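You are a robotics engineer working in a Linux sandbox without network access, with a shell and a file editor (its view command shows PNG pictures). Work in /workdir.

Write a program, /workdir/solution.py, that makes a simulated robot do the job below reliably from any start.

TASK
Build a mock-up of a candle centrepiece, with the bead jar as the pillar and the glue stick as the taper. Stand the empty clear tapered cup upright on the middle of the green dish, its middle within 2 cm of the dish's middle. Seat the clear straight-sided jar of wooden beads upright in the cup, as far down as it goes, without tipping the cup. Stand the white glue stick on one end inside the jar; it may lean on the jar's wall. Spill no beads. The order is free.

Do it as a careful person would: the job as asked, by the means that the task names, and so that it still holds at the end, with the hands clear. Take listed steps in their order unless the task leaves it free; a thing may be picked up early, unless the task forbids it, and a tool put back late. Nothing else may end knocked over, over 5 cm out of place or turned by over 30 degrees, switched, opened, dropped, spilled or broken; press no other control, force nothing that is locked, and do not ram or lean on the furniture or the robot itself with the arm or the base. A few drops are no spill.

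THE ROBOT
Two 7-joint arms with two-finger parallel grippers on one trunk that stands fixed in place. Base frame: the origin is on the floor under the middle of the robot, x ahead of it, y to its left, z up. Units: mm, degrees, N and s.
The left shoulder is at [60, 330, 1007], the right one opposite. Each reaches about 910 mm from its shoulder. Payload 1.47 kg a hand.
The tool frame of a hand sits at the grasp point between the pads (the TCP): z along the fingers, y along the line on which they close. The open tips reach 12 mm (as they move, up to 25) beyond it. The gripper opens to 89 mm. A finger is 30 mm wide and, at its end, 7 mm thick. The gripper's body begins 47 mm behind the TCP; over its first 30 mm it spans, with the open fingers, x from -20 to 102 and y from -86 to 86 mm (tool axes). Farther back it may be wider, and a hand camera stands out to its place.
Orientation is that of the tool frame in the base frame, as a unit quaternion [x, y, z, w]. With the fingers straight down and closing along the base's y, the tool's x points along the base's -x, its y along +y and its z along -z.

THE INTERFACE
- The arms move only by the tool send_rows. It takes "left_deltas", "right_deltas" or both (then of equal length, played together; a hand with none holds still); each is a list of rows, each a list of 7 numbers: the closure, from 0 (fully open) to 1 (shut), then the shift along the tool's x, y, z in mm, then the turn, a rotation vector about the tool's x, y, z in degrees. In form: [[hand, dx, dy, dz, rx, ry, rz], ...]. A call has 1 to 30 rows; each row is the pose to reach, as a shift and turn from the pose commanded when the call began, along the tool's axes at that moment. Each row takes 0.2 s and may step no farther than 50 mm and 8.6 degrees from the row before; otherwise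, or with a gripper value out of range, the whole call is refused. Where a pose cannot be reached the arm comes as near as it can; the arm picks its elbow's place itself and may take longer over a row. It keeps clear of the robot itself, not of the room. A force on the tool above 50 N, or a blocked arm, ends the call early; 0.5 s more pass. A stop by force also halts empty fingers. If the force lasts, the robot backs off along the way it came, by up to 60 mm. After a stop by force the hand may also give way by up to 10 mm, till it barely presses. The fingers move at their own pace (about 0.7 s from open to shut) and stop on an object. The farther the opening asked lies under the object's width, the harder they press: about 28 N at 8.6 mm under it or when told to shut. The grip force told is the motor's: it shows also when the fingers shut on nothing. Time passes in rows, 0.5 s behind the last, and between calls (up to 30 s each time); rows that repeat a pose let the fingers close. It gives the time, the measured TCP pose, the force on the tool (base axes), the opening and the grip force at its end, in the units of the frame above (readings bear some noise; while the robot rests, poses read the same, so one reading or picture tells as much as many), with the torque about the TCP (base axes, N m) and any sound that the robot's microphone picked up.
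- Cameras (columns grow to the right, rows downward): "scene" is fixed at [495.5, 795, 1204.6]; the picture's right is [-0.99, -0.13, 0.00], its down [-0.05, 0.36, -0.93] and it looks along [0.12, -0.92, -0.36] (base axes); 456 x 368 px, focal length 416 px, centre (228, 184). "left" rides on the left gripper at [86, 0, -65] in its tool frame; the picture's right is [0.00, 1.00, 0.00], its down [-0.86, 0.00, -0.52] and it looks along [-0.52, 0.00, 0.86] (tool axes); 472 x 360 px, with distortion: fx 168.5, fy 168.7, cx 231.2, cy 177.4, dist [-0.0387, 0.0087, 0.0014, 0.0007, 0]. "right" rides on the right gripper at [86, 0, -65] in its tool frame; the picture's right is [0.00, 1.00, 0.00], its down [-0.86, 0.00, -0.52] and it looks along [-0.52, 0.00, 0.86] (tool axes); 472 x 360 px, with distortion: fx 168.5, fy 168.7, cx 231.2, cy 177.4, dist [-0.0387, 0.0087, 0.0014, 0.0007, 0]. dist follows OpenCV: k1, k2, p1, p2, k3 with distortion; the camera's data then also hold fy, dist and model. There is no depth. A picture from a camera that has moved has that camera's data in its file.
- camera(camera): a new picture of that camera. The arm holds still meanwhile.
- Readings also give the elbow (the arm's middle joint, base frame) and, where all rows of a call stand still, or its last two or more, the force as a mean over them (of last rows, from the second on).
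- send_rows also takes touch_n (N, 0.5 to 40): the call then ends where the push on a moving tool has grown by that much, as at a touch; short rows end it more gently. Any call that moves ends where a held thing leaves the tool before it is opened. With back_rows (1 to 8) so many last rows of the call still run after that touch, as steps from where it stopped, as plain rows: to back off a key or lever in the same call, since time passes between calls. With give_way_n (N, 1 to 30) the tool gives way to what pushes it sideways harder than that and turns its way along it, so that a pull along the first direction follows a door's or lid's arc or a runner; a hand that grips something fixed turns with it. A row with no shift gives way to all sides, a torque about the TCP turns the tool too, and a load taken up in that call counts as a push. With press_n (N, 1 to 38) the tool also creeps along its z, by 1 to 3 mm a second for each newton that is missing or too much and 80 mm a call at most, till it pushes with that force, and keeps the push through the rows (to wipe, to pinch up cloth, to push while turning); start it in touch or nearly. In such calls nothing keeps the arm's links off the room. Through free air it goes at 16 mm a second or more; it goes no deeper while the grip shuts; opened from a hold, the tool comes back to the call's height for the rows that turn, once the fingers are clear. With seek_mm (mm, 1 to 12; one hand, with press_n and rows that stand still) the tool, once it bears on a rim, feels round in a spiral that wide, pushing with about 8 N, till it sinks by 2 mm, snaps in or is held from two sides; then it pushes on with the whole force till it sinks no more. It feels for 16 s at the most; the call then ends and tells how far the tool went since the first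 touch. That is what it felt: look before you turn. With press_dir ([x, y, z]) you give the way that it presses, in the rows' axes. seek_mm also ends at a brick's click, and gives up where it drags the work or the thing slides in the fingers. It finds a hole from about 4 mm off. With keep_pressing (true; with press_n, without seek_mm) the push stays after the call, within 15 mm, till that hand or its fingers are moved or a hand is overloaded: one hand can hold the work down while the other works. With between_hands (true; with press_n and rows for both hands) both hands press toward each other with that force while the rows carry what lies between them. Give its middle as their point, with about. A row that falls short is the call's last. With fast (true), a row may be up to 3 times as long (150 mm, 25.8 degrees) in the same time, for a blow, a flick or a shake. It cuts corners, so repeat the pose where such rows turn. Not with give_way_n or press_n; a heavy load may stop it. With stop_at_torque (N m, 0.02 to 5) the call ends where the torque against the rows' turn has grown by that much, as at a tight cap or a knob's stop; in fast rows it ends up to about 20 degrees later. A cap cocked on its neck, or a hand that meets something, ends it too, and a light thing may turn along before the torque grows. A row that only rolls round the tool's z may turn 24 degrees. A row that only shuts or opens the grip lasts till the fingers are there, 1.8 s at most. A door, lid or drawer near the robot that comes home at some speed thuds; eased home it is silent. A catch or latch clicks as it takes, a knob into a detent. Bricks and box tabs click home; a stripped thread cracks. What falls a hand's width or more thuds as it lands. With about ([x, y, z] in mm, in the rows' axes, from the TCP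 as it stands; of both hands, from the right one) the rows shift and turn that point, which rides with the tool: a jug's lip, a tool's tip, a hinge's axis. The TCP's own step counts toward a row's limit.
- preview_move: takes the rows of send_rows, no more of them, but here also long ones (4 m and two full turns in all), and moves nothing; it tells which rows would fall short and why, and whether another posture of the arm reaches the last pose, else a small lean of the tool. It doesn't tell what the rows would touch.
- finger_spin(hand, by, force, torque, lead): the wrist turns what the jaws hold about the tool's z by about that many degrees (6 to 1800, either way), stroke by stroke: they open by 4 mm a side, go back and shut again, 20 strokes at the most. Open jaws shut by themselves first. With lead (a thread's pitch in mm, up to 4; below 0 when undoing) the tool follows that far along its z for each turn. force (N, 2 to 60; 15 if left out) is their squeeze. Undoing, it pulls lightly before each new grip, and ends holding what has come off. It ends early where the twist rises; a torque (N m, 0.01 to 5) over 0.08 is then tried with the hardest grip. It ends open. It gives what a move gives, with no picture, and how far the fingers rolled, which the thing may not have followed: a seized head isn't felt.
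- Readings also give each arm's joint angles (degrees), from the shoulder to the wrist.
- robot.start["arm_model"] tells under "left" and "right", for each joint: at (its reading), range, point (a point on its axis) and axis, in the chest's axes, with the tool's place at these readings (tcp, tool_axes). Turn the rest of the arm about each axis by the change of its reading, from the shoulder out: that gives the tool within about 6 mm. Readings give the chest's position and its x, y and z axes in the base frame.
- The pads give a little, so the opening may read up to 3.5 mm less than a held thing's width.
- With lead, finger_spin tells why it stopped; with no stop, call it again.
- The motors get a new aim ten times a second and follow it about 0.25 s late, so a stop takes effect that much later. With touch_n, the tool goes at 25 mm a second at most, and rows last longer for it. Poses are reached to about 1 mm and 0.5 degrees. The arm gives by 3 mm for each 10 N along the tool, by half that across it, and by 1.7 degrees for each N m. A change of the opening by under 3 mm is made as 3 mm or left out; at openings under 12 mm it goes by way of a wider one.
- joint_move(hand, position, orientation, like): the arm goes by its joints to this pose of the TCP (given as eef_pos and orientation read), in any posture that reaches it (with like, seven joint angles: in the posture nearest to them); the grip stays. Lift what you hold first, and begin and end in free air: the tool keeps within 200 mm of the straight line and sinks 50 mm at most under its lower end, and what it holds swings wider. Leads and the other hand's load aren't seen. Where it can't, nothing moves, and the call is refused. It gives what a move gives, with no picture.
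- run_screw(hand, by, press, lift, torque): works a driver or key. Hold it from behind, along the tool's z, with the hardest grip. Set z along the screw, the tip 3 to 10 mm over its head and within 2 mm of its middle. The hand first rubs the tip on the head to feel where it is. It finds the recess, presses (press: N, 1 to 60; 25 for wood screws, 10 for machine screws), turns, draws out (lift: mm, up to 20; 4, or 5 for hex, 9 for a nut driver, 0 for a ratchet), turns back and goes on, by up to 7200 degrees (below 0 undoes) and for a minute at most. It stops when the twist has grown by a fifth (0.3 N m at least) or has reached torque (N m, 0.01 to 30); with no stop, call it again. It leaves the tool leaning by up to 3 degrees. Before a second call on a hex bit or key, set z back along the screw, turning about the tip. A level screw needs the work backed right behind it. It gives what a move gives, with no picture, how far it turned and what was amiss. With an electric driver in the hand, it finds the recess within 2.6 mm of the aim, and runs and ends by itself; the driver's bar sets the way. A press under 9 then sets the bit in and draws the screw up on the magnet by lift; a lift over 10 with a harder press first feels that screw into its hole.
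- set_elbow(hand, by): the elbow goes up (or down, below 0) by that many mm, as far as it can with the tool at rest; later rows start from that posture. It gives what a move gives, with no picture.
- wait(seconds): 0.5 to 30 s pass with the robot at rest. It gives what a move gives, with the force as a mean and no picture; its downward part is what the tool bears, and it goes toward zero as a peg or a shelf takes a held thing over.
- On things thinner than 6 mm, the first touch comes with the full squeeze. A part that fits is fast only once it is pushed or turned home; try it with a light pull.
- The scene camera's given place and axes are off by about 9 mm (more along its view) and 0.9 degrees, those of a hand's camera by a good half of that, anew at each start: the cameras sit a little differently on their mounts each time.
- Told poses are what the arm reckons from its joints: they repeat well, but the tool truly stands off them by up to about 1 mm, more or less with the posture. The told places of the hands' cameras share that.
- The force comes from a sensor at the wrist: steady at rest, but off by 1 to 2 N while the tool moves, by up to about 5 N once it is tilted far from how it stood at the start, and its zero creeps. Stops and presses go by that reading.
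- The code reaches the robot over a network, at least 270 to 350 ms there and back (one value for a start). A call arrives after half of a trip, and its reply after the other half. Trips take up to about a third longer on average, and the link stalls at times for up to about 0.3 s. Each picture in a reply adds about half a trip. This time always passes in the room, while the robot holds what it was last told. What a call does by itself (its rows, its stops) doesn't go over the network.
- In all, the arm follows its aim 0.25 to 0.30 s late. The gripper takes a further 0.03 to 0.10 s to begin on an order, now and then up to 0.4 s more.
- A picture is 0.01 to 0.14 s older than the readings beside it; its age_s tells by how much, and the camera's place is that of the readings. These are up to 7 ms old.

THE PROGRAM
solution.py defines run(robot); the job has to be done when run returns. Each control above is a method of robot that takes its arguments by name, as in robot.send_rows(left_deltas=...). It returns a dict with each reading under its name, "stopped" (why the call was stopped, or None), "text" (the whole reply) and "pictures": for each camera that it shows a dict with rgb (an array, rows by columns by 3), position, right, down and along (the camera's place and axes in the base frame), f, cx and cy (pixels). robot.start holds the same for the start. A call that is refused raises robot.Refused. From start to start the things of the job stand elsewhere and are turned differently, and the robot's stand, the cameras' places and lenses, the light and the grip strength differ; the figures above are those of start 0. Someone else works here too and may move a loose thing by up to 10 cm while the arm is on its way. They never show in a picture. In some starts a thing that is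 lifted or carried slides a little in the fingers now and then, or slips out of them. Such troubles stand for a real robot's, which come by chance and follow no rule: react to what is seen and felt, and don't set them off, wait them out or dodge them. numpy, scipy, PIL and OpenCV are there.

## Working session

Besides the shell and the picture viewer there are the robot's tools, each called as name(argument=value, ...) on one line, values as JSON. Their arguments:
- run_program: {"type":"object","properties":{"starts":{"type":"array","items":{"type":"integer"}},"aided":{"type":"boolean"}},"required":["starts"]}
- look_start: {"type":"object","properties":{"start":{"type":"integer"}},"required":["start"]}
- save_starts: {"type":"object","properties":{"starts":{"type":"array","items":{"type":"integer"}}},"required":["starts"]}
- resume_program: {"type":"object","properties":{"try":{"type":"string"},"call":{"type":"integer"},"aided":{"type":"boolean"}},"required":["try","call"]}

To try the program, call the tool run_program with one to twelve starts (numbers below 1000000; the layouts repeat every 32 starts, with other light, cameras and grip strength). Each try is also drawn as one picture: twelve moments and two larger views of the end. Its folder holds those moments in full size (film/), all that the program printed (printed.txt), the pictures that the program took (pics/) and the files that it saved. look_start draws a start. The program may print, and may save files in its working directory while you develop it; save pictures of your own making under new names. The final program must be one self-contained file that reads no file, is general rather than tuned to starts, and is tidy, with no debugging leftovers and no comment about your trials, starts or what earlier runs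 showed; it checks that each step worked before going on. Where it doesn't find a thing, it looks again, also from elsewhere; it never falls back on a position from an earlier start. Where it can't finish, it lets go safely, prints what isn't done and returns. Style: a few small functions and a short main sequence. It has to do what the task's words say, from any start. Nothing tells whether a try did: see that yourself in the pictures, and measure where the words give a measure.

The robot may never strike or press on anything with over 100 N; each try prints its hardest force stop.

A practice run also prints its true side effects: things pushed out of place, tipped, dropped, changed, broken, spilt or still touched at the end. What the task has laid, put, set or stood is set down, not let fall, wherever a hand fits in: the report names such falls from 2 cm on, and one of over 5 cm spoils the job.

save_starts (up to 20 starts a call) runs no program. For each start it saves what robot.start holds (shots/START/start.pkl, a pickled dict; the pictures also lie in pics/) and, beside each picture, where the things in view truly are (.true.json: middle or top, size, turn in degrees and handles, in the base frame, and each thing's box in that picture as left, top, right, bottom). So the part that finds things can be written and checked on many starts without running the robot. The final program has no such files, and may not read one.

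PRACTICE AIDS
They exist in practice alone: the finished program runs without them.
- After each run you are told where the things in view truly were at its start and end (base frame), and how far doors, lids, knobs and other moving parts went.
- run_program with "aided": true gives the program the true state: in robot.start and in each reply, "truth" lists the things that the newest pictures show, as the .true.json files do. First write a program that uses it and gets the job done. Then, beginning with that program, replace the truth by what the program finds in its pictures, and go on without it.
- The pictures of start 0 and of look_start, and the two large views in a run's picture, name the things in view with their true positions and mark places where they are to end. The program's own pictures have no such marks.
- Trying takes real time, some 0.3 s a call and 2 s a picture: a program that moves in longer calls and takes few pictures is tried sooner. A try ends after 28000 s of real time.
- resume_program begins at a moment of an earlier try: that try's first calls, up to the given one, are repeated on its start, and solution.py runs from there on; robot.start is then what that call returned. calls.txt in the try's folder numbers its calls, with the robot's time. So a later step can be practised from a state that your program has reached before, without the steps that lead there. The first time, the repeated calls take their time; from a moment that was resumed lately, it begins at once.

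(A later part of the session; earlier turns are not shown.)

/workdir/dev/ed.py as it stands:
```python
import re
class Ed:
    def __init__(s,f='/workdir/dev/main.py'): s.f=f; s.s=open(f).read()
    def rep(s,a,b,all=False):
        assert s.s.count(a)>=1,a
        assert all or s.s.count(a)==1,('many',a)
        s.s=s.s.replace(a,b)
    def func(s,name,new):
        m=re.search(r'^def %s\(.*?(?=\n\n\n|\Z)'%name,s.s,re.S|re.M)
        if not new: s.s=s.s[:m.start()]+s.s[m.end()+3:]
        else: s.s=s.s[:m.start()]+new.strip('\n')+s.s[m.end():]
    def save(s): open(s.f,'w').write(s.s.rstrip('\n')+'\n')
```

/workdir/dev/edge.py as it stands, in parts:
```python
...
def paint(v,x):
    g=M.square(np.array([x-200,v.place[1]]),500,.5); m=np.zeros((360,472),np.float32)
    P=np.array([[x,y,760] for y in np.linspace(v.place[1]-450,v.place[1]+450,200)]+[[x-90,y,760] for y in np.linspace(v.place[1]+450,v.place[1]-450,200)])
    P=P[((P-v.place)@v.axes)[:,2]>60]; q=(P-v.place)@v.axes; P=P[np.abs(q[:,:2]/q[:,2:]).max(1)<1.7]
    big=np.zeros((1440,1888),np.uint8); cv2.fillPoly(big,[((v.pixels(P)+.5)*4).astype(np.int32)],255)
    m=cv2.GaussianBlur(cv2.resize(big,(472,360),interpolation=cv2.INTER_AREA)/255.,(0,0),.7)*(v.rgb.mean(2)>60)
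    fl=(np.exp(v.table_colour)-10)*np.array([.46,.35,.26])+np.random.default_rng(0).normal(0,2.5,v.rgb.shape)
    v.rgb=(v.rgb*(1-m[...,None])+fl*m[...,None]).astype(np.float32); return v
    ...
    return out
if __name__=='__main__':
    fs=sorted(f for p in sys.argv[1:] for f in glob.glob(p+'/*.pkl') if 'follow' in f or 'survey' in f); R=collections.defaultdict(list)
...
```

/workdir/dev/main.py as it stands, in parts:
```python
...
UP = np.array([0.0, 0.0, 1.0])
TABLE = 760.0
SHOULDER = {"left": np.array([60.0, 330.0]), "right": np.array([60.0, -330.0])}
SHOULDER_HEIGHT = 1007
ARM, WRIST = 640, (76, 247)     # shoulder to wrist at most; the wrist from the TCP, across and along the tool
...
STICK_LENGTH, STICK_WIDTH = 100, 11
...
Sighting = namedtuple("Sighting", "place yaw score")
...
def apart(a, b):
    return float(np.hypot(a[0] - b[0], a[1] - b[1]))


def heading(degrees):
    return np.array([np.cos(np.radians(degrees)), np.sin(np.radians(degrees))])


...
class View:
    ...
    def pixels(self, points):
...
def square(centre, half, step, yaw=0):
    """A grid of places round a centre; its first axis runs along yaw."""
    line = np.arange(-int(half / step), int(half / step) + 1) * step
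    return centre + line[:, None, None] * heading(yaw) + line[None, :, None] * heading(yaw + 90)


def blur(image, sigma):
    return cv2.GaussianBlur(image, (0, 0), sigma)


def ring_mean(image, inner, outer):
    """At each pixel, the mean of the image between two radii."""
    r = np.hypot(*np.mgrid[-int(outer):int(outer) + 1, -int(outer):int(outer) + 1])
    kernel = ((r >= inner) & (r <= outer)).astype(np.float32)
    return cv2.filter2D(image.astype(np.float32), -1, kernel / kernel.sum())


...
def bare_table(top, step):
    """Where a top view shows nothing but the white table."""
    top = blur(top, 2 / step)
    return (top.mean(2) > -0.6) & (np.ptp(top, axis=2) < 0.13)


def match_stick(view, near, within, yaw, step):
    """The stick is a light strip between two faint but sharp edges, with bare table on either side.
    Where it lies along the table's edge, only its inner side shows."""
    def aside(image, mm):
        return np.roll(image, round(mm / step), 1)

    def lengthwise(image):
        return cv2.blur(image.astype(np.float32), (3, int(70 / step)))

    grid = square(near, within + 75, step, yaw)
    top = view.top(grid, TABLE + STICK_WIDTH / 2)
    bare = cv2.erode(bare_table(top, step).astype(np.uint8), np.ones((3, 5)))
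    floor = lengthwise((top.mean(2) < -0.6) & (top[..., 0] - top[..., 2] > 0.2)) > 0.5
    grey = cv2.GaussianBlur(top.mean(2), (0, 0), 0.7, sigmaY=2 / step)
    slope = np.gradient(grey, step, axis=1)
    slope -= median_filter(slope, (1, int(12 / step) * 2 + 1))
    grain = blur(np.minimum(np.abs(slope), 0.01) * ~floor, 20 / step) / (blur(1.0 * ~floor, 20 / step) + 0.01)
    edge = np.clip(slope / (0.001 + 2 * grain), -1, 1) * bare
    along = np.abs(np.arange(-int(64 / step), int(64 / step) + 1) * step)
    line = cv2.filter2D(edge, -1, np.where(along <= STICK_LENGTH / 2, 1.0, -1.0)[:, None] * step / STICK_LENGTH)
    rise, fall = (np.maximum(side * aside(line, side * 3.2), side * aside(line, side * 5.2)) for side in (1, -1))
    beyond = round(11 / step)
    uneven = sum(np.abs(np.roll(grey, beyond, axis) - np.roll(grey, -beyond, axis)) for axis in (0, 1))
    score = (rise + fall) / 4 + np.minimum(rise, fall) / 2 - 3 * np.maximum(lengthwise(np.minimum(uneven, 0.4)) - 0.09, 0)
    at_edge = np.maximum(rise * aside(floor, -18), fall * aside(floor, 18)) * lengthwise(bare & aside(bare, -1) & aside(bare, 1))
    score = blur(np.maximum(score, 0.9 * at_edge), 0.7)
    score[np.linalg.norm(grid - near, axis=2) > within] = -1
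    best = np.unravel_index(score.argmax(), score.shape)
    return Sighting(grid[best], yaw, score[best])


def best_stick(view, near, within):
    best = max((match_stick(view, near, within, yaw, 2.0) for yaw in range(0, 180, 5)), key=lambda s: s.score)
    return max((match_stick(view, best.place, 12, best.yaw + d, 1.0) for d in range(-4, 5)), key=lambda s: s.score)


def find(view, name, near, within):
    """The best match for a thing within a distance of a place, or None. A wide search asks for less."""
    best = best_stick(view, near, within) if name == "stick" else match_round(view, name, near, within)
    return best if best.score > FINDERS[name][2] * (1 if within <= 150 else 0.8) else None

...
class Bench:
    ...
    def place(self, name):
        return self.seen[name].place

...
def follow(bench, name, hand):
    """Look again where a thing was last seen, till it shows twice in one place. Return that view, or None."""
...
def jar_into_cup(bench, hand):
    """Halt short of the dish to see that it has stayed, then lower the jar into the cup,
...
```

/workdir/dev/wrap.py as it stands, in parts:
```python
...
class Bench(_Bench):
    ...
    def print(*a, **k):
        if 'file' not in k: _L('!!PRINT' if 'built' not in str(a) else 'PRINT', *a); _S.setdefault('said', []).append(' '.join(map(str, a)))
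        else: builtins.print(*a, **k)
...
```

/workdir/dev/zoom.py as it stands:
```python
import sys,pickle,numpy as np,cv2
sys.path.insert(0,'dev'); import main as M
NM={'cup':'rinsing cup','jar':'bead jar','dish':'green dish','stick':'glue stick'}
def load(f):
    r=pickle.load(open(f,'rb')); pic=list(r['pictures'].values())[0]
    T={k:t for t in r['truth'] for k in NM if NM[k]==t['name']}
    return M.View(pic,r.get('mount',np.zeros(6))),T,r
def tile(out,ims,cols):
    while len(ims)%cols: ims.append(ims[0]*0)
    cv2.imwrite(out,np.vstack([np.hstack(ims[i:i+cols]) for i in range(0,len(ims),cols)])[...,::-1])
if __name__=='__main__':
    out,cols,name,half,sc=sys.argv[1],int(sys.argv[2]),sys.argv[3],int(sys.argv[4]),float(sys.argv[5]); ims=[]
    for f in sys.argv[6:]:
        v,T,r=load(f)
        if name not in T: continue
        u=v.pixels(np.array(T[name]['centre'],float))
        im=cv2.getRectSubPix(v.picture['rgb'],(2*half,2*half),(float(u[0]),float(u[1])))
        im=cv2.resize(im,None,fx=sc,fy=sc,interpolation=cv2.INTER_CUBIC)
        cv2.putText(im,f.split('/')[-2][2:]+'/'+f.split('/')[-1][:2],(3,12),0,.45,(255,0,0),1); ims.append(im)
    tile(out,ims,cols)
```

View /tmp/a.png

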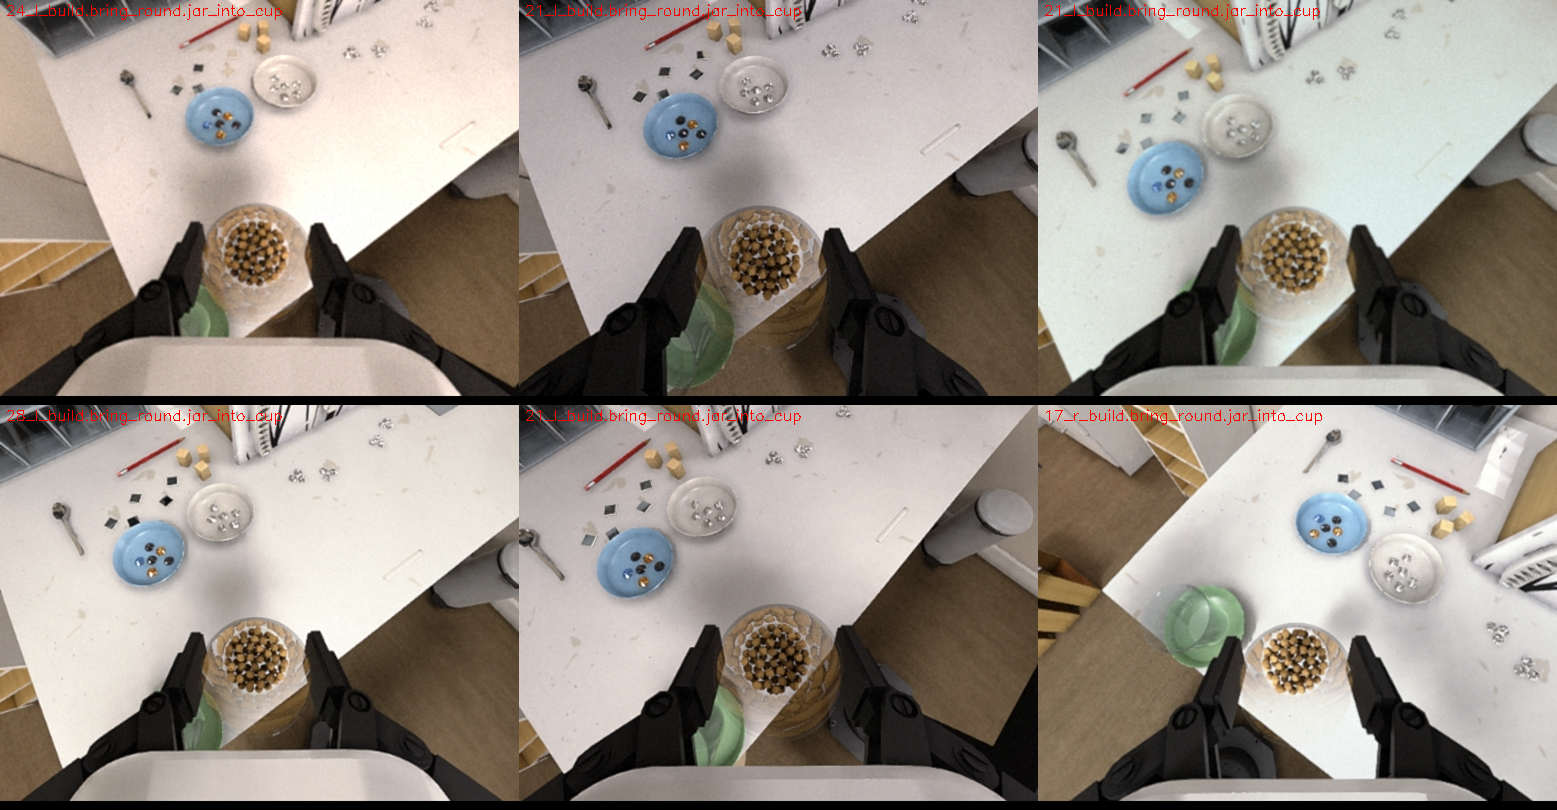

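```bash
cd /workdir && cat /tmp/bash_jobs.1000/7ccc1bde1591/stdout; fs=""; for s in 11 18 12 30 3 4; do n=$(grep -B1 'inhand' runs/020_start$s/log.txt | grep pic | tail -1 | awk '{print $4}'); fs="$fs runs/020_start$s/$n.pkl"; done; python3 dev/zoom.py /tmp/a.png 3 dish 90 2.5 $fs
```

```text
2
```

View /tmp/a.png

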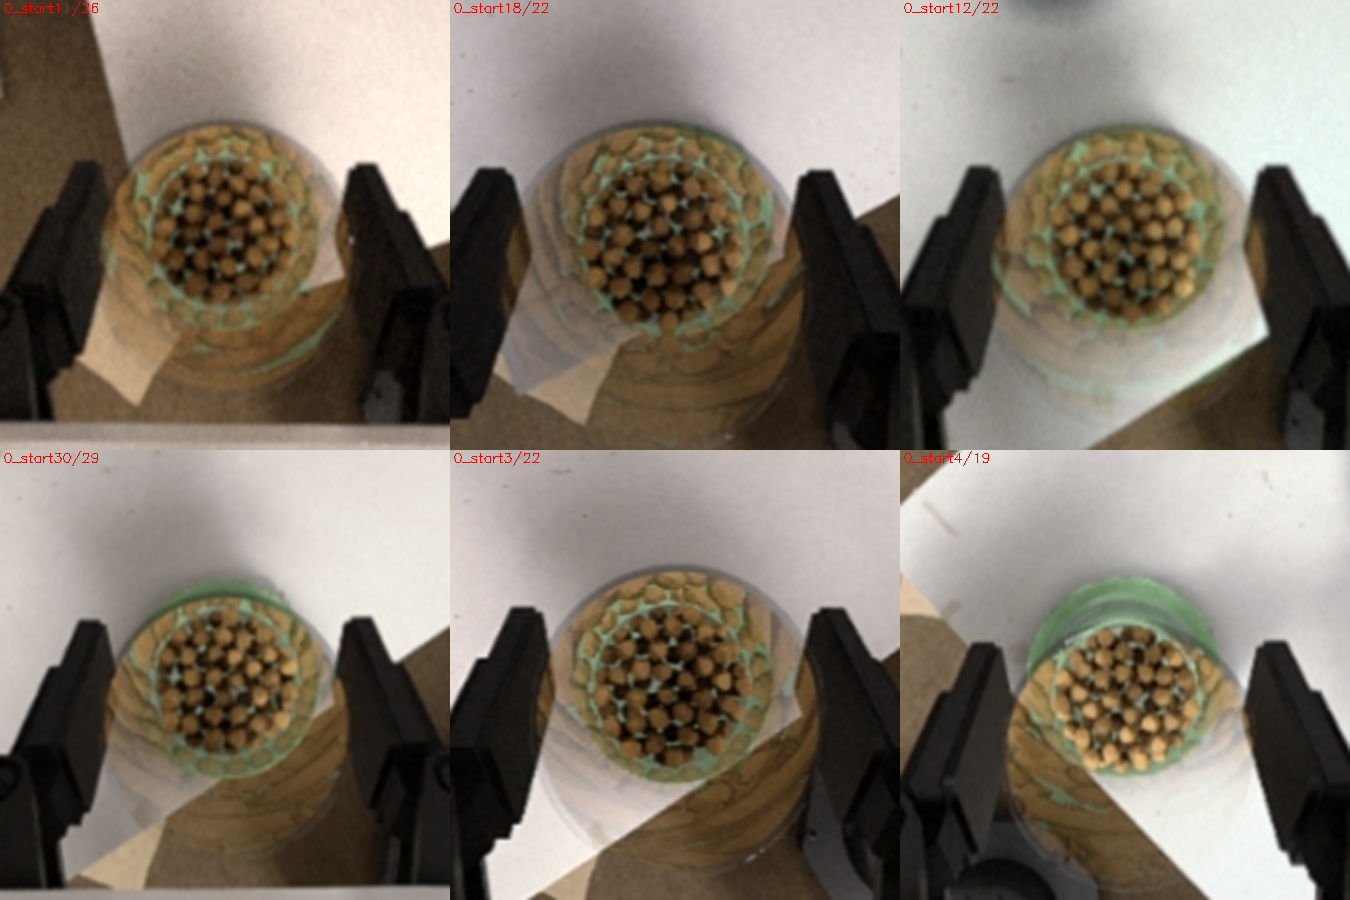

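```bash
cd /workdir && cat > /tmp/g.py <<'E'
import sys,glob,numpy as np
sys.path.insert(0,'dev'); import zoom as Z
from main import *
def astray(view, dish):
    grid = square(dish, 170, 2.0)
    top = view.top(grid, TABLE + 15)
    green = top[..., 1] - np.maximum(top[..., 0], top[..., 2]) > 0.07
    return ring_mean(green & (np.linalg.norm(grid - dish, axis=2) > 75), 0, 6).max()
A=[];B=[]
for f in sorted(glob.glob('runs/0[12]*/*jar_into_cup.pkl')):
    v,T,r=Z.load(f)
    if 'dish' not in T or 'cmd' not in r: continue
    d=np.array(T['dish']['centre'][:2]); k=apart(d,r['cmd'][0])
    if k<20: A.append((round(float(astray(v,d)),2),f[5:22]))
    elif k<170: B.append((round(float(astray(v,r['cmd'][0][:2]*.4+.6*d)),2),round(k),f[5:22]))
print(len(A),sorted(A)[-8:]); print(len(B),sorted(B)[:8])
E
OMP_NUM_THREADS=1 python3 /tmp/g.py; cat /tmp/bash_jobs.1000/7ccc1bde1591/stdout
```

```text
52 [(0.26, '014_start18/22_l_'), (0.27, '020_start18/22_l_'), (0.29, '014_start28/58_r_'), (0.29, '014_start28/59_r_'), (0.3, '014_start28/57_r_'), (0.31, '014_start28/60_r_'), (0.41, '014_start27/102_l'), (0.44, '010_start20/17_l_')]
54 [(0.13, 150, '020_start30/28_l_'), (0.15, 149, '020_start11/24_l_'), (0.94, 145, '020_start3/21_l_b'), (0.97, 149, '020_start12/21_l_'), (1.0, 143, '010_start18/21_l_'), (1.0, 143, '014_start18/21_l_'), (1.0, 143, '014_start21/29_l_'), (1.0, 143, '014_start22/20_l_')]
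2
```

```bash
cat /tmp/bash_jobs.1000/7ccc1bde1591/stdout /tmp/bash_jobs.1000/7ccc1bde1591/stderr
```

```text
2
close n 506 present 115 found old/new [np.int64(107), np.int64(110)] false old/new [np.int64(4), np.int64(11)] err [-1.5  3.8] [1.3 5.3]
    false 014_start27/195_l_l 0.35 0.66 [523. 388.]
    false 020_start11/12_l_lo 0.42 0.65 [526. -64.]
    false 020_start27/100_l_l 0.40 0.84 [671. 328.]
    false 020_start27/101_l_l 0.43 0.90 [673. 329.]
    false 020_start27/44_l_lo 0.42 0.66 [535. -42.]
    false 020_start27/47_l_lo 0.48 0.62 [533. -49.]
    false 020_start29/36_l_lo 0.37 0.72 [811. 314.]
   31: [('51_', 0.95, [-2.0, 3.0]), ('56_', 0.76, [-2.0, 2.0]), ('57_', 0.39, None), ('58_', 0.81, [-2.0, 2.0]), ('59_', 0.64, [-1.0, 17.0]), ('61_', 0.83, [-4.0, -2.0]), ('62_', 0.91, [-3.0, -2.0]), ('63_', 0.37, None), ('64_', 0.91, [-3.0, -2.0])]
syn06 n 69 present 69 found old/new [0, np.int64(20)] false old/new [np.int64(0), np.int64(2)] err [0.8 5. ] [0.7 6.9]
    false 020_start11/34_l_lo 0.45 0.63 [ 581. -156.]
    false 020_start11/38_l_lo 0.43 0.63 [ 581. -173.]
syn09 n 69 present 69 found old/new [0, np.int64(58)] false old/new [np.int64(0), np.int64(1)] err [-1.  4.] [0.6 6.7]
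    false 020_start11/34_l_lo 0.45 0.63 [ 579. -171.]
syn13 n 69 present 69 found old/new [np.int64(6), np.int64(69)] false old/new [np.int64(0), 0] err [-1.8  3.5] [1.8 6.4]
syn17 n 69 present 69 found old/new [np.int64(42), np.int64(68)] false old/new [np.int64(0), np.int64(1)] err [-1.6  4.2] [1.  6.3]
    false 020_start11/40_l_lo 0.45 0.72 [ 578. -169.]
syn23 n 69 present 69 found old/new [np.int64(67), np.int64(67)] false old/new [np.int64(1), np.int64(1)] err [-1.8  4.8] [1.1 6.1]
wide n 337 present 139 found old/new [np.int64(32), np.int64(39)] false old/new [np.int64(46), np.int64(62)] err [-1.1 -1.1] [1.1 4.9]
    false 014_start14/02_l_bu 0.42 0.66 [582.  47.]
    false 014_start14/05_l_bu 0.40 0.51 [578.  73.]
    false 014_start22/02_l_bu 0.45 0.50 [583. 319.]
    false 014_start25/02_l_bu 0.40 0.50 [585. 314.]
    false 014_start26/07_r_bu 0.40 0.51 [ 427. -346.]
    false 014_start27/118_r_b 0.45 0.58 [397. -85.]
    false 014_start27/200_l_b 0.48 0.57 [762. 437.]
    false 020_start12/02_l_bu 0.47 0.54 [423. 261.]
   31: [('133', 0.87, [-0.0, -0.0]), ('13_', 0.48, None), ('14_', 0.72, [-0.0, 2.0]), ('15_', 0.37, None), ('16_', 0.39, None), ('17_', 0.47, None), ('18_', 0.4, None), ('26_', 0.43, None), ('27_', 0.41, None), ('52_', 0.38, None), ('53_', 0.41, None), ('54_', 0.36, None), ('55_', 0.4, None), ('65_', 0.86, [-1.0, -1.0]), ('66_', 0.91, [-2.0, -3.0]), ('77_', 0.37, None), ('78_', 0.44, None), ('79_', 0.45, None), ('96_', 0.39, None), ('97_', 0.44, None), ('98_', 0.4, None), ('99_', 0.41, None)]

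real	22m48.760s
user	43m57.690s
sys	0m56.469s
```

```bash
cd /workdir && cat > dev/ends.py <<'E'
import sys,glob,pickle,os,numpy as np,cv2
sys.path.insert(0,'dev'); import main as M, zoom as Z
from main import *
from multiprocessing import Pool
def prep(f):
    v,T,r=Z.load(f)
    if r['holding'] or 'cmd' not in r or 'stick' not in T: return
    c=np.array(T['stick']['centre'])
    if c[2]>770 or apart(c,r['cmd'][0])>75: return
    yaw=T['stick']['yaw']+90
    s=M.match_stick(v,c[:2],35,yaw,2.0); s=max((M.match_stick(v,s.place,12,yaw+d,1.0) for d in (-2,-1,0,1,2)),key=lambda s:s.score)
    if s.score>.62: return f,tuple(s),c[:2]
def centred(view, stick):
    grey = view.top(square(stick.place, 85, 1.0, stick.yaw), TABLE + STICK_WIDTH / 2).mean(2)
    slope = np.gradient(blur(grey, 0.7), axis=1)[:, 77:94]
    pattern = np.median(slope[55:116], axis=0); pattern -= np.median(pattern)
    pattern[np.abs(pattern)>.08]=0
    shown = np.clip(slope @ pattern / (pattern @ pattern), 0, CL)
    step = np.convolve(shown, np.repeat([1, 0, -1], (W, 1, W)), "same")
    shift = (step[15:56] - step[115:156]).argmax() - 20
    return stick.place + shift * heading(stick.yaw), shown
if __name__=='__main__':
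    if not os.path.exists('/tmp/ends.pk'):
        fs=[f for p in('runs/01[0-9]_*','runs/020_*') for f in sorted(glob.glob(p+'/*follow.pkl'))]
        pickle.dump([x for x in Pool().map(prep,fs,4) if x],open('/tmp/ends.pk','wb'))
    X=[(f,Z.load(f)[0],Sighting(*s),c) for f,s,c in pickle.load(open('/tmp/ends.pk','rb'))]
    o=np.array([(s.place-c)@heading(s.yaw) for f,v,s,c in X]); print(len(X),'old mean %.1f sd %.1f >5: %d max %.0f'%(o.mean(),o.std(),(abs(o)>5).sum(),abs(o).max()))
    for CL in (1,1.5,3):
      for W in (4,7,10,14):
        n=np.array([(centred(v,s)[0]-c)@heading(s.yaw) for f,v,s,c in X]); print(CL,W,'mean %.1f sd %.1f >5: %d max %.0f'%(n.mean(),n.std(),(abs(n)>5).sum(),abs(n).max()),[(X[i][0][6:21],round(o[i]),round(n[i])) for i in np.argsort(-abs(n))[:3]])
E
time OMP_NUM_THREADS=1 python3 dev/ends.py
```

```text
140 old mean 2.5 sd 7.8 >5: 28 max 35
1 4 mean 1.5 sd 6.9 >5: 9 max 52 [('20_start11/41_l', 32, 52), ('20_start11/31_l', 28, 43), ('13_start14/17_r', -30, -29)]
1 7 mean 1.4 sd 6.9 >5: 9 max 52 [('20_start11/41_l', 32, 52), ('20_start11/33_l', 35, 46), ('13_start14/17_r', -30, -28)]
1 10 mean 1.4 sd 6.9 >5: 8 max 52 [('20_start11/41_l', 32, 52), ('20_start11/33_l', 35, 47), ('13_start14/17_r', -30, -28)]
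1 14 mean 1.5 sd 7.2 >5: 7 max 55 [('20_start11/33_l', 35, 55), ('20_start11/41_l', 32, 52), ('13_start14/17_r', -30, -28)]
1.5 4 mean 1.3 sd 6.9 >5: 10 max 52 [('20_start11/41_l', 32, 52), ('20_start11/31_l', 28, 43), ('13_start14/17_r', -30, -29)]
1.5 7 mean 0.9 sd 6.8 >5: 9 max 52 [('20_start11/41_l', 32, 52), ('20_start11/33_l', 35, 46), ('13_start14/17_r', -30, -28)]
1.5 10 mean 1.3 sd 6.9 >5: 8 max 52 [('20_start11/41_l', 32, 52), ('20_start11/33_l', 35, 47), ('13_start14/17_r', -30, -28)]
1.5 14 mean 1.4 sd 7.2 >5: 8 max 55 [('20_start11/33_l', 35, 55), ('20_start11/41_l', 32, 52), ('13_start14/17_r', -30, -28)]
3 4 mean 1.1 sd 7.2 >5: 13 max 52 [('20_start11/41_l', 32, 52), ('20_start11/31_l', 28, 43), ('13_start14/17_r', -30, -29)]
3 7 mean 1.0 sd 6.9 >5: 9 max 52 [('20_start11/41_l', 32, 52), ('20_start11/33_l', 35, 46), ('13_start14/17_r', -30, -28)]
3 10 mean 1.0 sd 6.8 >5: 8 max 52 [('20_start11/41_l', 32, 52), ('20_start11/33_l', 35, 47), ('13_start14/17_r', -30, -28)]
3 14 mean 1.4 sd 7.2 >5: 8 max 55 [('20_start11/33_l', 35, 55), ('20_start11/41_l', 32, 52), ('13_start14/17_r', -30, -28)]
real	0m23.924s
user	0m36.588s
sys	0m2.046s
```

```bash
cd /workdir && cat > /tmp/h.py <<'E'
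import sys,pickle,numpy as np,cv2
sys.path.insert(0,'dev'); import ends as E, zoom as Z
from main import *
E.CL=1.5;E.W=7; ims=[]
for f,s,c in pickle.load(open('/tmp/ends.pk','rb')):
    v=Z.load(f)[0]; s=Sighting(*s); p,sh=E.centred(v,s); n=(p-c)@heading(s.yaw); o=(s.place-c)@heading(s.yaw)
    if abs(n)<4.5 and abs(o)<14: continue
    top=v.top(square(c,110,1.0,s.yaw),765.5).transpose(1,0,2)[80:141]
    im=np.clip(150+(top-np.median(top[15:45,60:160],axis=(0,1)))*1200,0,255).astype(np.uint8)
    im=cv2.resize(im,None,fx=1.8,fy=1.8,interpolation=cv2.INTER_CUBIC)
    for x in (60,160): cv2.line(im,(int(x*1.8),85),(int(x*1.8),100),(255,0,0),1)
    u=v.pixels(np.r_[c,765]).astype(int)
    cv2.putText(im,'%s o%d n%d s%.2f %s'%(f[6:21],o,n,s.score,v.rgb[u[1],u[0]].astype(int)),(2,12),0,.42,(255,0,0),1); ims.append(im)
Z.tile('/tmp/a.png',ims,4)
E
python3 /tmp/h.py
```

```text
(no output)
```

View /tmp/a.png

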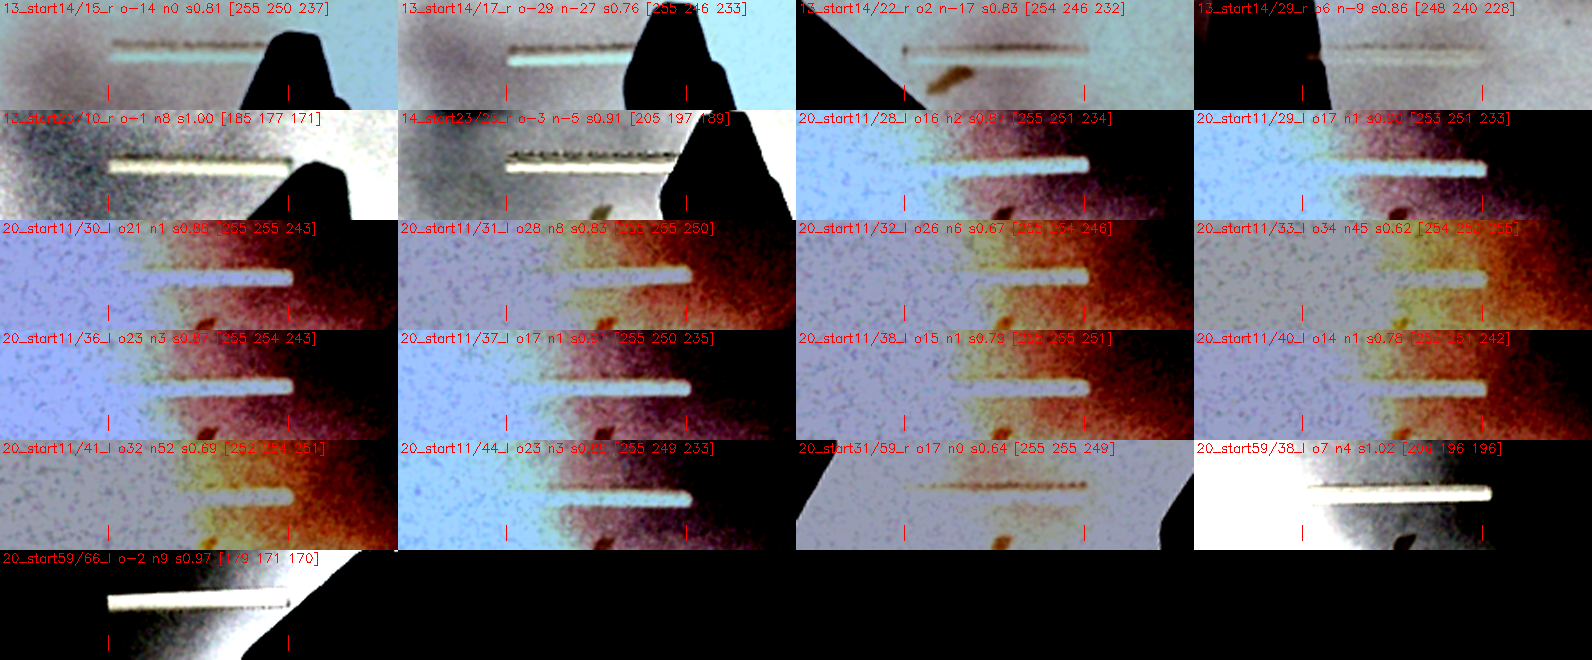

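```bash
cd /workdir && cat > /tmp/k.py <<'E'
import sys,pickle,numpy as np,cv2
sys.path.insert(0,'dev'); import zoom as Z
from main import *
def centred(view, stick):
    top = view.top(square(stick.place, 100, 1.0, stick.yaw), TABLE + STICK_WIDTH / 2)[:, 88:113]
    slope = np.gradient(blur(top.mean(2), 0.7), axis=1)
    slope -= np.median(slope, axis=1, keepdims=True)
    slope *= cv2.erode(bare_table(top, 1.0).astype(np.uint8), np.ones((ER, ER)))
    section = np.median(slope[60:141], axis=0)
    shown = np.clip(slope @ section / (section @ section + 1e-9), 0, CL)
    along = np.abs(np.arange(-50 - W, 51 + W))
    fit = np.convolve(shown, np.select([along > 50, along > 50 - W], [-1, 1], LAM), "valid")
    return stick.place + (fit.argmax() - len(fit) // 2) * heading(stick.yaw)
X=[(f,Z.load(f)[0],Sighting(*s),c) for f,s,c in pickle.load(open('/tmp/ends.pk','rb'))]
o=np.array([(s.place-c)@heading(s.yaw) for f,v,s,c in X])
for ER in (3,7):
  for CL in (1,2):
    for W in (6,10):
      for LAM in (0.05,.2):
        n=np.array([(centred(v,s)-c)@heading(s.yaw) for f,v,s,c in X]); print(ER,CL,W,LAM,'mean %.1f sd %.1f >5: %d max %.0f'%(n.mean(),n.std(),(abs(n)>5).sum(),abs(n).max()),[(X[i][0][6:21],round(o[i]),round(n[i])) for i in np.argsort(-abs(n))[:3]])
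E
OMP_NUM_THREADS=1 python3 /tmp/k.py
```

```text
3 1 6 0.05 mean 0.2 sd 3.4 >5: 2 max 31 [('13_start14/17_r', -30, -31), ('13_start14/22_r', 2, -18), ('20_start11/31_l', 28, 4)]
3 1 6 0.2 mean 0.2 sd 3.4 >5: 2 max 31 [('13_start14/17_r', -30, -31), ('13_start14/22_r', 2, -18), ('20_start11/31_l', 28, 4)]
3 1 10 0.05 mean 0.2 sd 3.0 >5: 1 max 31 [('13_start14/17_r', -30, -31), ('20_start59/38_l', 8, 4), ('20_start59/42_l', 4, 4)]
3 1 10 0.2 mean 0.3 sd 3.0 >5: 1 max 31 [('13_start14/17_r', -30, -31), ('20_start11/31_l', 28, 4), ('20_start59/38_l', 8, 4)]
3 2 6 0.05 mean -0.2 sd 3.7 >5: 6 max 31 [('13_start14/17_r', -30, -31), ('13_start14/22_r', 2, -18), ('13_start14/15_r', -14, -14)]
3 2 6 0.2 mean -0.2 sd 3.7 >5: 6 max 31 [('13_start14/17_r', -30, -31), ('13_start14/22_r', 2, -18), ('13_start14/15_r', -14, -14)]
3 2 10 0.05 mean 0.0 sd 3.3 >5: 2 max 31 [('13_start14/17_r', -30, -31), ('13_start14/22_r', 2, -18), ('20_start59/38_l', 8, 4)]
3 2 10 0.2 mean 0.0 sd 3.4 >5: 3 max 31 [('13_start14/17_r', -30, -31), ('13_start14/22_r', 2, -18), ('13_start14/15_r', -14, -7)]
7 1 6 0.05 mean 0.1 sd 3.4 >5: 4 max 32 [('13_start14/17_r', -30, -32), ('13_start14/15_r', -14, -14), ('14_start23/25_r', -3, -10)]
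7 1 6 0.2 mean 0.1 sd 3.6 >5: 5 max 32 [('13_start14/17_r', -30, -32), ('13_start14/15_r', -14, -14), ('14_start23/13_r', -5, -11)]
7 1 10 0.05 mean 0.1 sd 3.3 >5: 2 max 32 [('13_start14/17_r', -30, -32), ('13_start14/15_r', -14, -14), ('20_start59/38_l', 8, 4)]
7 1 10 0.2 mean 0.1 sd 3.5 >5: 3 max 32 [('13_start14/17_r', -30, -32), ('13_start14/15_r', -14, -14), ('14_start23/13_r', -5, -11)]
7 2 6 0.05 mean 0.2 sd 2.0 >5: 3 max 14 [('13_start14/15_r', -14, -14), ('14_start23/25_r', -3, -10), ('13_start14/29_r', 6, 5)]
7 2 6 0.2 mean 0.3 sd 2.0 >5: 3 max 14 [('13_start14/15_r', -14, -14), ('14_start23/25_r', -3, -10), ('13_start14/29_r', 6, 5)]
7 2 10 0.05 mean 0.3 sd 1.8 >5: 1 max 15 [('13_start14/15_r', -14, -15), ('20_start59/38_l', 8, 4), ('20_start59/42_l', 4, 4)]
7 2 10 0.2 mean 0.4 sd 1.8 >5: 1 max 14 [('13_start14/15_r', -14, -14), ('20_start59/38_l', 8, 4), ('20_start59/42_l', 4, 4)]
```

```bash
cd /workdir && python3 - <<'E'
import sys; sys.path.insert(0,'dev')
from ed import Ed
e=Ed()
e.func('match_stick','''def match_stick(view, near, within, yaw, step):
    """The stick is a light strip between two faint but sharp edges, with bare table on either side.
    Where it lies along the table's edge, only its inner side shows."""
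    def aside(image, mm):
        return np.roll(image, round(mm / step), 1)

    def lengthwise(image, mm=70):
        return cv2.blur(image.astype(np.float32), (3, int(mm / step)))

    def side(sign, margin):
        """The share of the stick's length along which an edge runs, less what runs on beyond its ends."""
        along = np.abs(np.arange(-int(margin / step), int(margin / step) + 1) * step)
        line = cv2.filter2D(edge, -1, np.where(along <= STICK_LENGTH / 2, sign, -sign)[:, None] * step / STICK_LENGTH)
        return np.maximum(aside(line, sign * 3.2), aside(line, sign * 5.2))

    grid = square(near, within + 85, step, yaw)
    top = view.top(grid, TABLE + STICK_WIDTH / 2)
    bare = cv2.erode(bare_table(top, step).astype(np.uint8), np.ones((3, 5)))
    floor = lengthwise((top.mean(2) < -0.6) & (top[..., 0] - top[..., 2] > 0.2)) > 0.5
    grey = cv2.GaussianBlur(top.mean(2), (0, 0), 0.7, sigmaY=2 / step)
    slope = np.gradient(grey, step, axis=1)
    slope -= median_filter(slope, (1, int(12 / step) * 2 + 1))
    grain = blur(np.minimum(np.abs(slope), 0.01) * ~floor, 20 / step) / (blur(1.0 * ~floor, 20 / step) + 0.01)
    edge = np.clip(slope / (0.001 + 2 * grain), -1, 1) * bare
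    beyond = round(11 / step)
    uneven = sum(np.abs(np.roll(grey, beyond, axis) - np.roll(grey, -beyond, axis)) for axis in (0, 1))
    rise, fall = side(1, 64), side(-1, 64)
    score = (rise + fall) / 4 + np.minimum(rise, fall) / 2 - 3 * np.maximum(lengthwise(np.minimum(uneven, 0.4)) - 0.09, 0)
    for sign in (1, -1):
        at_edge = aside(floor, -18 * sign) & aside(floor, -36 * sign) & (lengthwise(bare) > 0.6)
        score = np.maximum(score, 0.9 * side(sign, 80) * at_edge)
    score = blur(score, 0.7)
    score[np.linalg.norm(grid - near, axis=2) > within] = -1
    best = np.unravel_index(score.argmax(), score.shape)
    return Sighting(grid[best], yaw, score[best])


def stick_middle(view, stick):
    """Go by whichever end shows sharply; the other may be washed out or hidden."""
    top = view.top(square(stick.place, 100, 1.0, stick.yaw), TABLE + STICK_WIDTH / 2)[:, 88:113]
    slope = np.gradient(blur(top.mean(2), 0.7), axis=1)
    slope -= np.median(slope, axis=1, keepdims=True)
    slope *= cv2.erode(bare_table(top, 1.0).astype(np.uint8), np.ones((7, 7)))
    section = np.median(slope[60:141], axis=0)
    shown = np.clip(slope @ section / (section @ section + 1e-9), 0, 2)
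    past_end = np.abs(np.arange(-60, 61)) - STICK_LENGTH / 2
    fit = np.convolve(shown, np.select([past_end > 0, past_end > -10], [-1, 1], 0.2), "valid")
    return stick.place + (fit.argmax() - len(fit) // 2) * heading(stick.yaw)
''')
e.func('best_stick','''def best_stick(view, near, within):
    best = max((match_stick(view, near, within, yaw, 2.0) for yaw in range(0, 180, 5)), key=lambda s: s.score)
    best = max((match_stick(view, best.place, 12, best.yaw + d, 1.0) for d in range(-4, 5)), key=lambda s: s.score)
    return best._replace(place=stick_middle(view, best))
''')
e.rep('def lengthwise(image, mm=70):\n        return cv2.blur(image.astype(np.float32), (3, int(mm / step)))','def lengthwise(image):\n        return cv2.blur(image.astype(np.float32), (3, int(70 / step)))')
e.save()
E
cat > /tmp/l.py <<'E'
import sys,glob,pickle,numpy as np
sys.path.insert(0,'dev'); import main as M, zoom as Z, edge as E
from multiprocessing import Pool
def best(v,near,w):
    b=max((M.match_stick(v,near,w,y,2.0) for y in range(80,101,5)),key=lambda s:s.score)
    b=max((M.match_stick(v,b.place,12,b.yaw+d,1.0) for d in range(-4,5,2)),key=lambda s:s.score); return b._replace(place=M.stick_middle(v,b))
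def one(f):
    v,T,r=Z.load(f)
    if r['holding']: return
    s=best(v,v.place[:2],210 if 'survey' in f else 140); c=T.get('stick') and np.array(T['stick']['centre'])
    if '020_start31' in f and int(f.split('/')[-1].split('_')[0])>60: c=np.array([583,-265,765.])
    return f,s.score,s.place,c is not None and M.apart(c,s.place)<25
def syn(x):
    f,s,c=x; out=[]
    if abs(s[1]-90)>4: return
    for d in (6,8,10,13,17):
        v=E.paint(Z.load(f)[0],c[0]-d); b=best(v,c+(10,20),60); out.append((b.score,*(b.place-c)))
    return out
fs=[f for p in ('runs/020_*','runs/014_*') for f in sorted(glob.glob(p+'/*.pkl')) if 'follow' in f or 'survey' in f]
R=[x for x in Pool().map(one,fs,4) if x]
for k,th in (('follow',.62),('survey',.496)):
    F=sorted([(round(float(x[1]),2),x[0][6:20],x[2].round().tolist()) for x in R if k in x[0] and not x[3] and x[1]>th],reverse=True); print(k,len(F),F[:10])
print([(x[0][17:20],round(float(x[1]),2)) for x in R if '020_start31' in x[0] and x[3]])
S=np.array([x for x in Pool().map(syn,pickle.load(open('/tmp/ends.pk','rb'))[::3]) if x])
for i,d in enumerate((6,8,10,13,17)):
    ok=(S[:,i,0]>.62)&(np.hypot(*S[:,i,1:].T)<20); print(d,len(S),ok.sum(),(S[:,i,0]>.62).sum(),S[ok,i,1:].mean(0).round(1),S[ok,i,1:].std(0).round(1))
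E
time OMP_NUM_THREADS=1 python3 /tmp/l.py
```

```text
follow 22 [(0.77, '20_start27/47_', [527.0, -90.0]), (0.75, '20_start27/44_', [527.0, -92.0]), (0.75, '14_start27/129', [528.0, 139.0]), (0.75, '14_start14/21_', [628.0, -228.0]), (0.69, '20_start11/10_', [524.0, 38.0]), (0.68, '20_start11/12_', [524.0, -90.0]), (0.68, '14_start14/13_', [571.0, 25.0]), (0.67, '20_start11/13_', [525.0, -73.0]), (0.67, '14_start27/194', [527.0, 329.0]), (0.67, '14_start22/11_', [576.0, 33.0])]
survey 83 [(0.9, '14_start27/176', [375.0, -409.0]), (0.88, '14_start27/174', [434.0, -417.0]), (0.85, '14_start27/173', [434.0, -418.0]), (0.83, '20_start31/115', [578.0, -319.0]), (0.82, '14_start27/14_', [455.0, -378.0]), (0.81, '20_start27/14_', [451.0, -350.0]), (0.81, '14_start27/15_', [456.0, -381.0]), (0.79, '20_start31/111', [580.0, -317.0]), (0.78, '20_start29/06_', [449.0, -387.0]), (0.77, '20_start27/15_', [453.0, -371.0])]
[('132', 0.86), ('133', 0.95), ('14_', 0.72), ('51_', 0.95), ('56_', 0.75), ('58_', 0.79), ('59_', 0.64), ('61_', 0.89), ('62_', 0.89), ('63_', 0.35), ('64_', 0.83), ('65_', 0.84), ('66_', 1.02)]
6 30 21 21 [-0.9 -0.2] [1.  4.3]
8 30 23 24 [-2.   0.7] [1.  4.4]
10 30 28 29 [-2.5  0.5] [1.4 5.4]
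13 30 25 30 [-2.3  0.6] [1.5 1.3]
17 30 28 29 [-1.5  1.5] [1.  2.9]
real	3m20.131s
user	6m10.906s
sys	0m19.348s
```

```bash
cd /workdir && python3 - <<'E'
import sys; sys.path.insert(0,'dev')
from ed import Ed
e=Ed()
e.rep('''    bare = cv2.erode(bare_table(top, step).astype(np.uint8), np.ones((3, 5)))
    floor =''','''    bare = bare_table(top, step).astype(np.uint8)
    floor =''')
e.rep('edge = np.clip(slope / (0.001 + 2 * grain), -1, 1) * bare\n','edge = np.clip(slope / (0.001 + 2 * grain), -1, 1) * cv2.erode(bare, np.ones((3, 5)))\n')
e.rep('''        at_edge = aside(floor, -18 * sign) & aside(floor, -36 * sign) & (lengthwise(bare) > 0.6)
        score = np.maximum(score, 0.9 * side(sign, 80) * at_edge)''','''        at_edge = aside(floor, -18 * sign) & aside(floor, -36 * sign) & (aside(lengthwise(bare), -6 * sign) > 0.6)
        score = np.maximum(score, 0.9 * side(sign, 80) * at_edge)''')
e.rep('''    score[np.linalg.norm(grid - near, axis=2) > within] = -1
    best = np.unravel_index(score.argmax(), score.shape)
    return Sighting(grid[best], yaw''','''    score[(np.linalg.norm(grid - near, axis=2) > within) | (grid[..., 0] < TABLE_FRONT)] = -1
    best = np.unravel_index(score.argmax(), score.shape)
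    return Sighting(grid[best], yaw''')
e.rep('TABLE = 760.0\n','TABLE = 760.0\nTABLE_FRONT = 490           # the table begins no nearer than this\n')
e.save()
E
time OMP_NUM_THREADS=1 python3 /tmp/l.py
```

```text
follow 13 [(0.75, '14_start27/129', [528.0, 139.0]), (0.75, '14_start14/21_', [628.0, -228.0]), (0.74, '14_start27/194', [526.0, 330.0]), (0.73, '20_start27/44_', [532.0, -41.0]), (0.71, '20_start27/47_', [536.0, -35.0]), (0.67, '20_start27/46_', [534.0, -36.0]), (0.67, '14_start27/195', [529.0, 334.0]), (0.64, '20_start27/45_', [533.0, -38.0]), (0.63, '20_start12/23_', [762.0, 287.0]), (0.63, '14_start31/58_', [580.0, 344.0])]
survey 44 [(0.79, '20_start31/111', [580.0, -317.0]), (0.71, '14_start24/06_', [679.0, -119.0]), (0.67, '20_start31/112', [580.0, -322.0]), (0.67, '14_start27/191', [532.0, 340.0]), (0.67, '14_start14/02_', [581.0, 53.0]), (0.63, '20_start31/117', [578.0, -322.0]), (0.63, '20_start12/05_', [627.0, -183.0]), (0.63, '20_start12/03_', [579.0, 84.0]), (0.62, '20_start31/113', [584.0, -299.0]), (0.59, '20_start31/155', [584.0, 327.0])]
[('115', 0.82), ('132', 0.86), ('133', 0.95), ('14_', 0.72), ('51_', 0.95), ('56_', 0.75), ('58_', 0.79), ('59_', 0.64), ('61_', 0.86), ('62_', 0.89), ('64_', 0.84), ('65_', 0.84), ('66_', 0.88)]
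6 30 1 2 [2. 1.] [0. 0.]
8 30 15 16 [0.5 1.2] [0.9 1.2]
10 30 22 23 [-0.3  0.8] [0.8 1.5]
13 30 25 29 [-1.8  0.8] [1.4 1.4]
17 30 28 29 [-1.5  1.5] [1.  2.9]
real	3m34.085s
user	6m34.574s
sys	0m21.918s
```

```bash
cd /workdir && cat > /tmp/m.py <<'E'
import sys,glob,pickle,numpy as np,cv2
sys.path.insert(0,'dev'); import zoom as Z
from main import *
ims=[]
for p,c in [('014_start27/129',(528,139)),('014_start14/21_',(628,-228)),('014_start27/194',(526,330)),('020_start27/44_',(532,-41)),('020_start12/23_',(762,287)),('014_start31/58_',(580,344)),('014_start14/02_',(581,53)),('020_start12/03_',(579,84)),('014_start24/06_',(679,-119))]:
    v=Z.load(glob.glob('runs/'+p+'*pkl')[0])[0]; c=np.array(c,float)
    top=v.top(square(c,110,1.0),765.5)[::-1,::-1][50:150]
    im=np.clip(170+(top-np.median(top[25:55,60:160],axis=(0,1)))*600,0,255).astype(np.uint8)
    im=np.vstack([im,np.clip(np.exp(top)*200,0,255).astype(np.uint8)])
    im=cv2.resize(im,None,fx=1.5,fy=1.5,interpolation=cv2.INTER_CUBIC); cv2.circle(im,(165,90),2,(255,0,0),-1)
    cv2.putText(im,p,(2,12),0,.42,(255,0,0),1); ims.append(im)
Z.tile('/tmp/a.png',ims,5)
E
python3 /tmp/m.py
```

```text
(no output)
```

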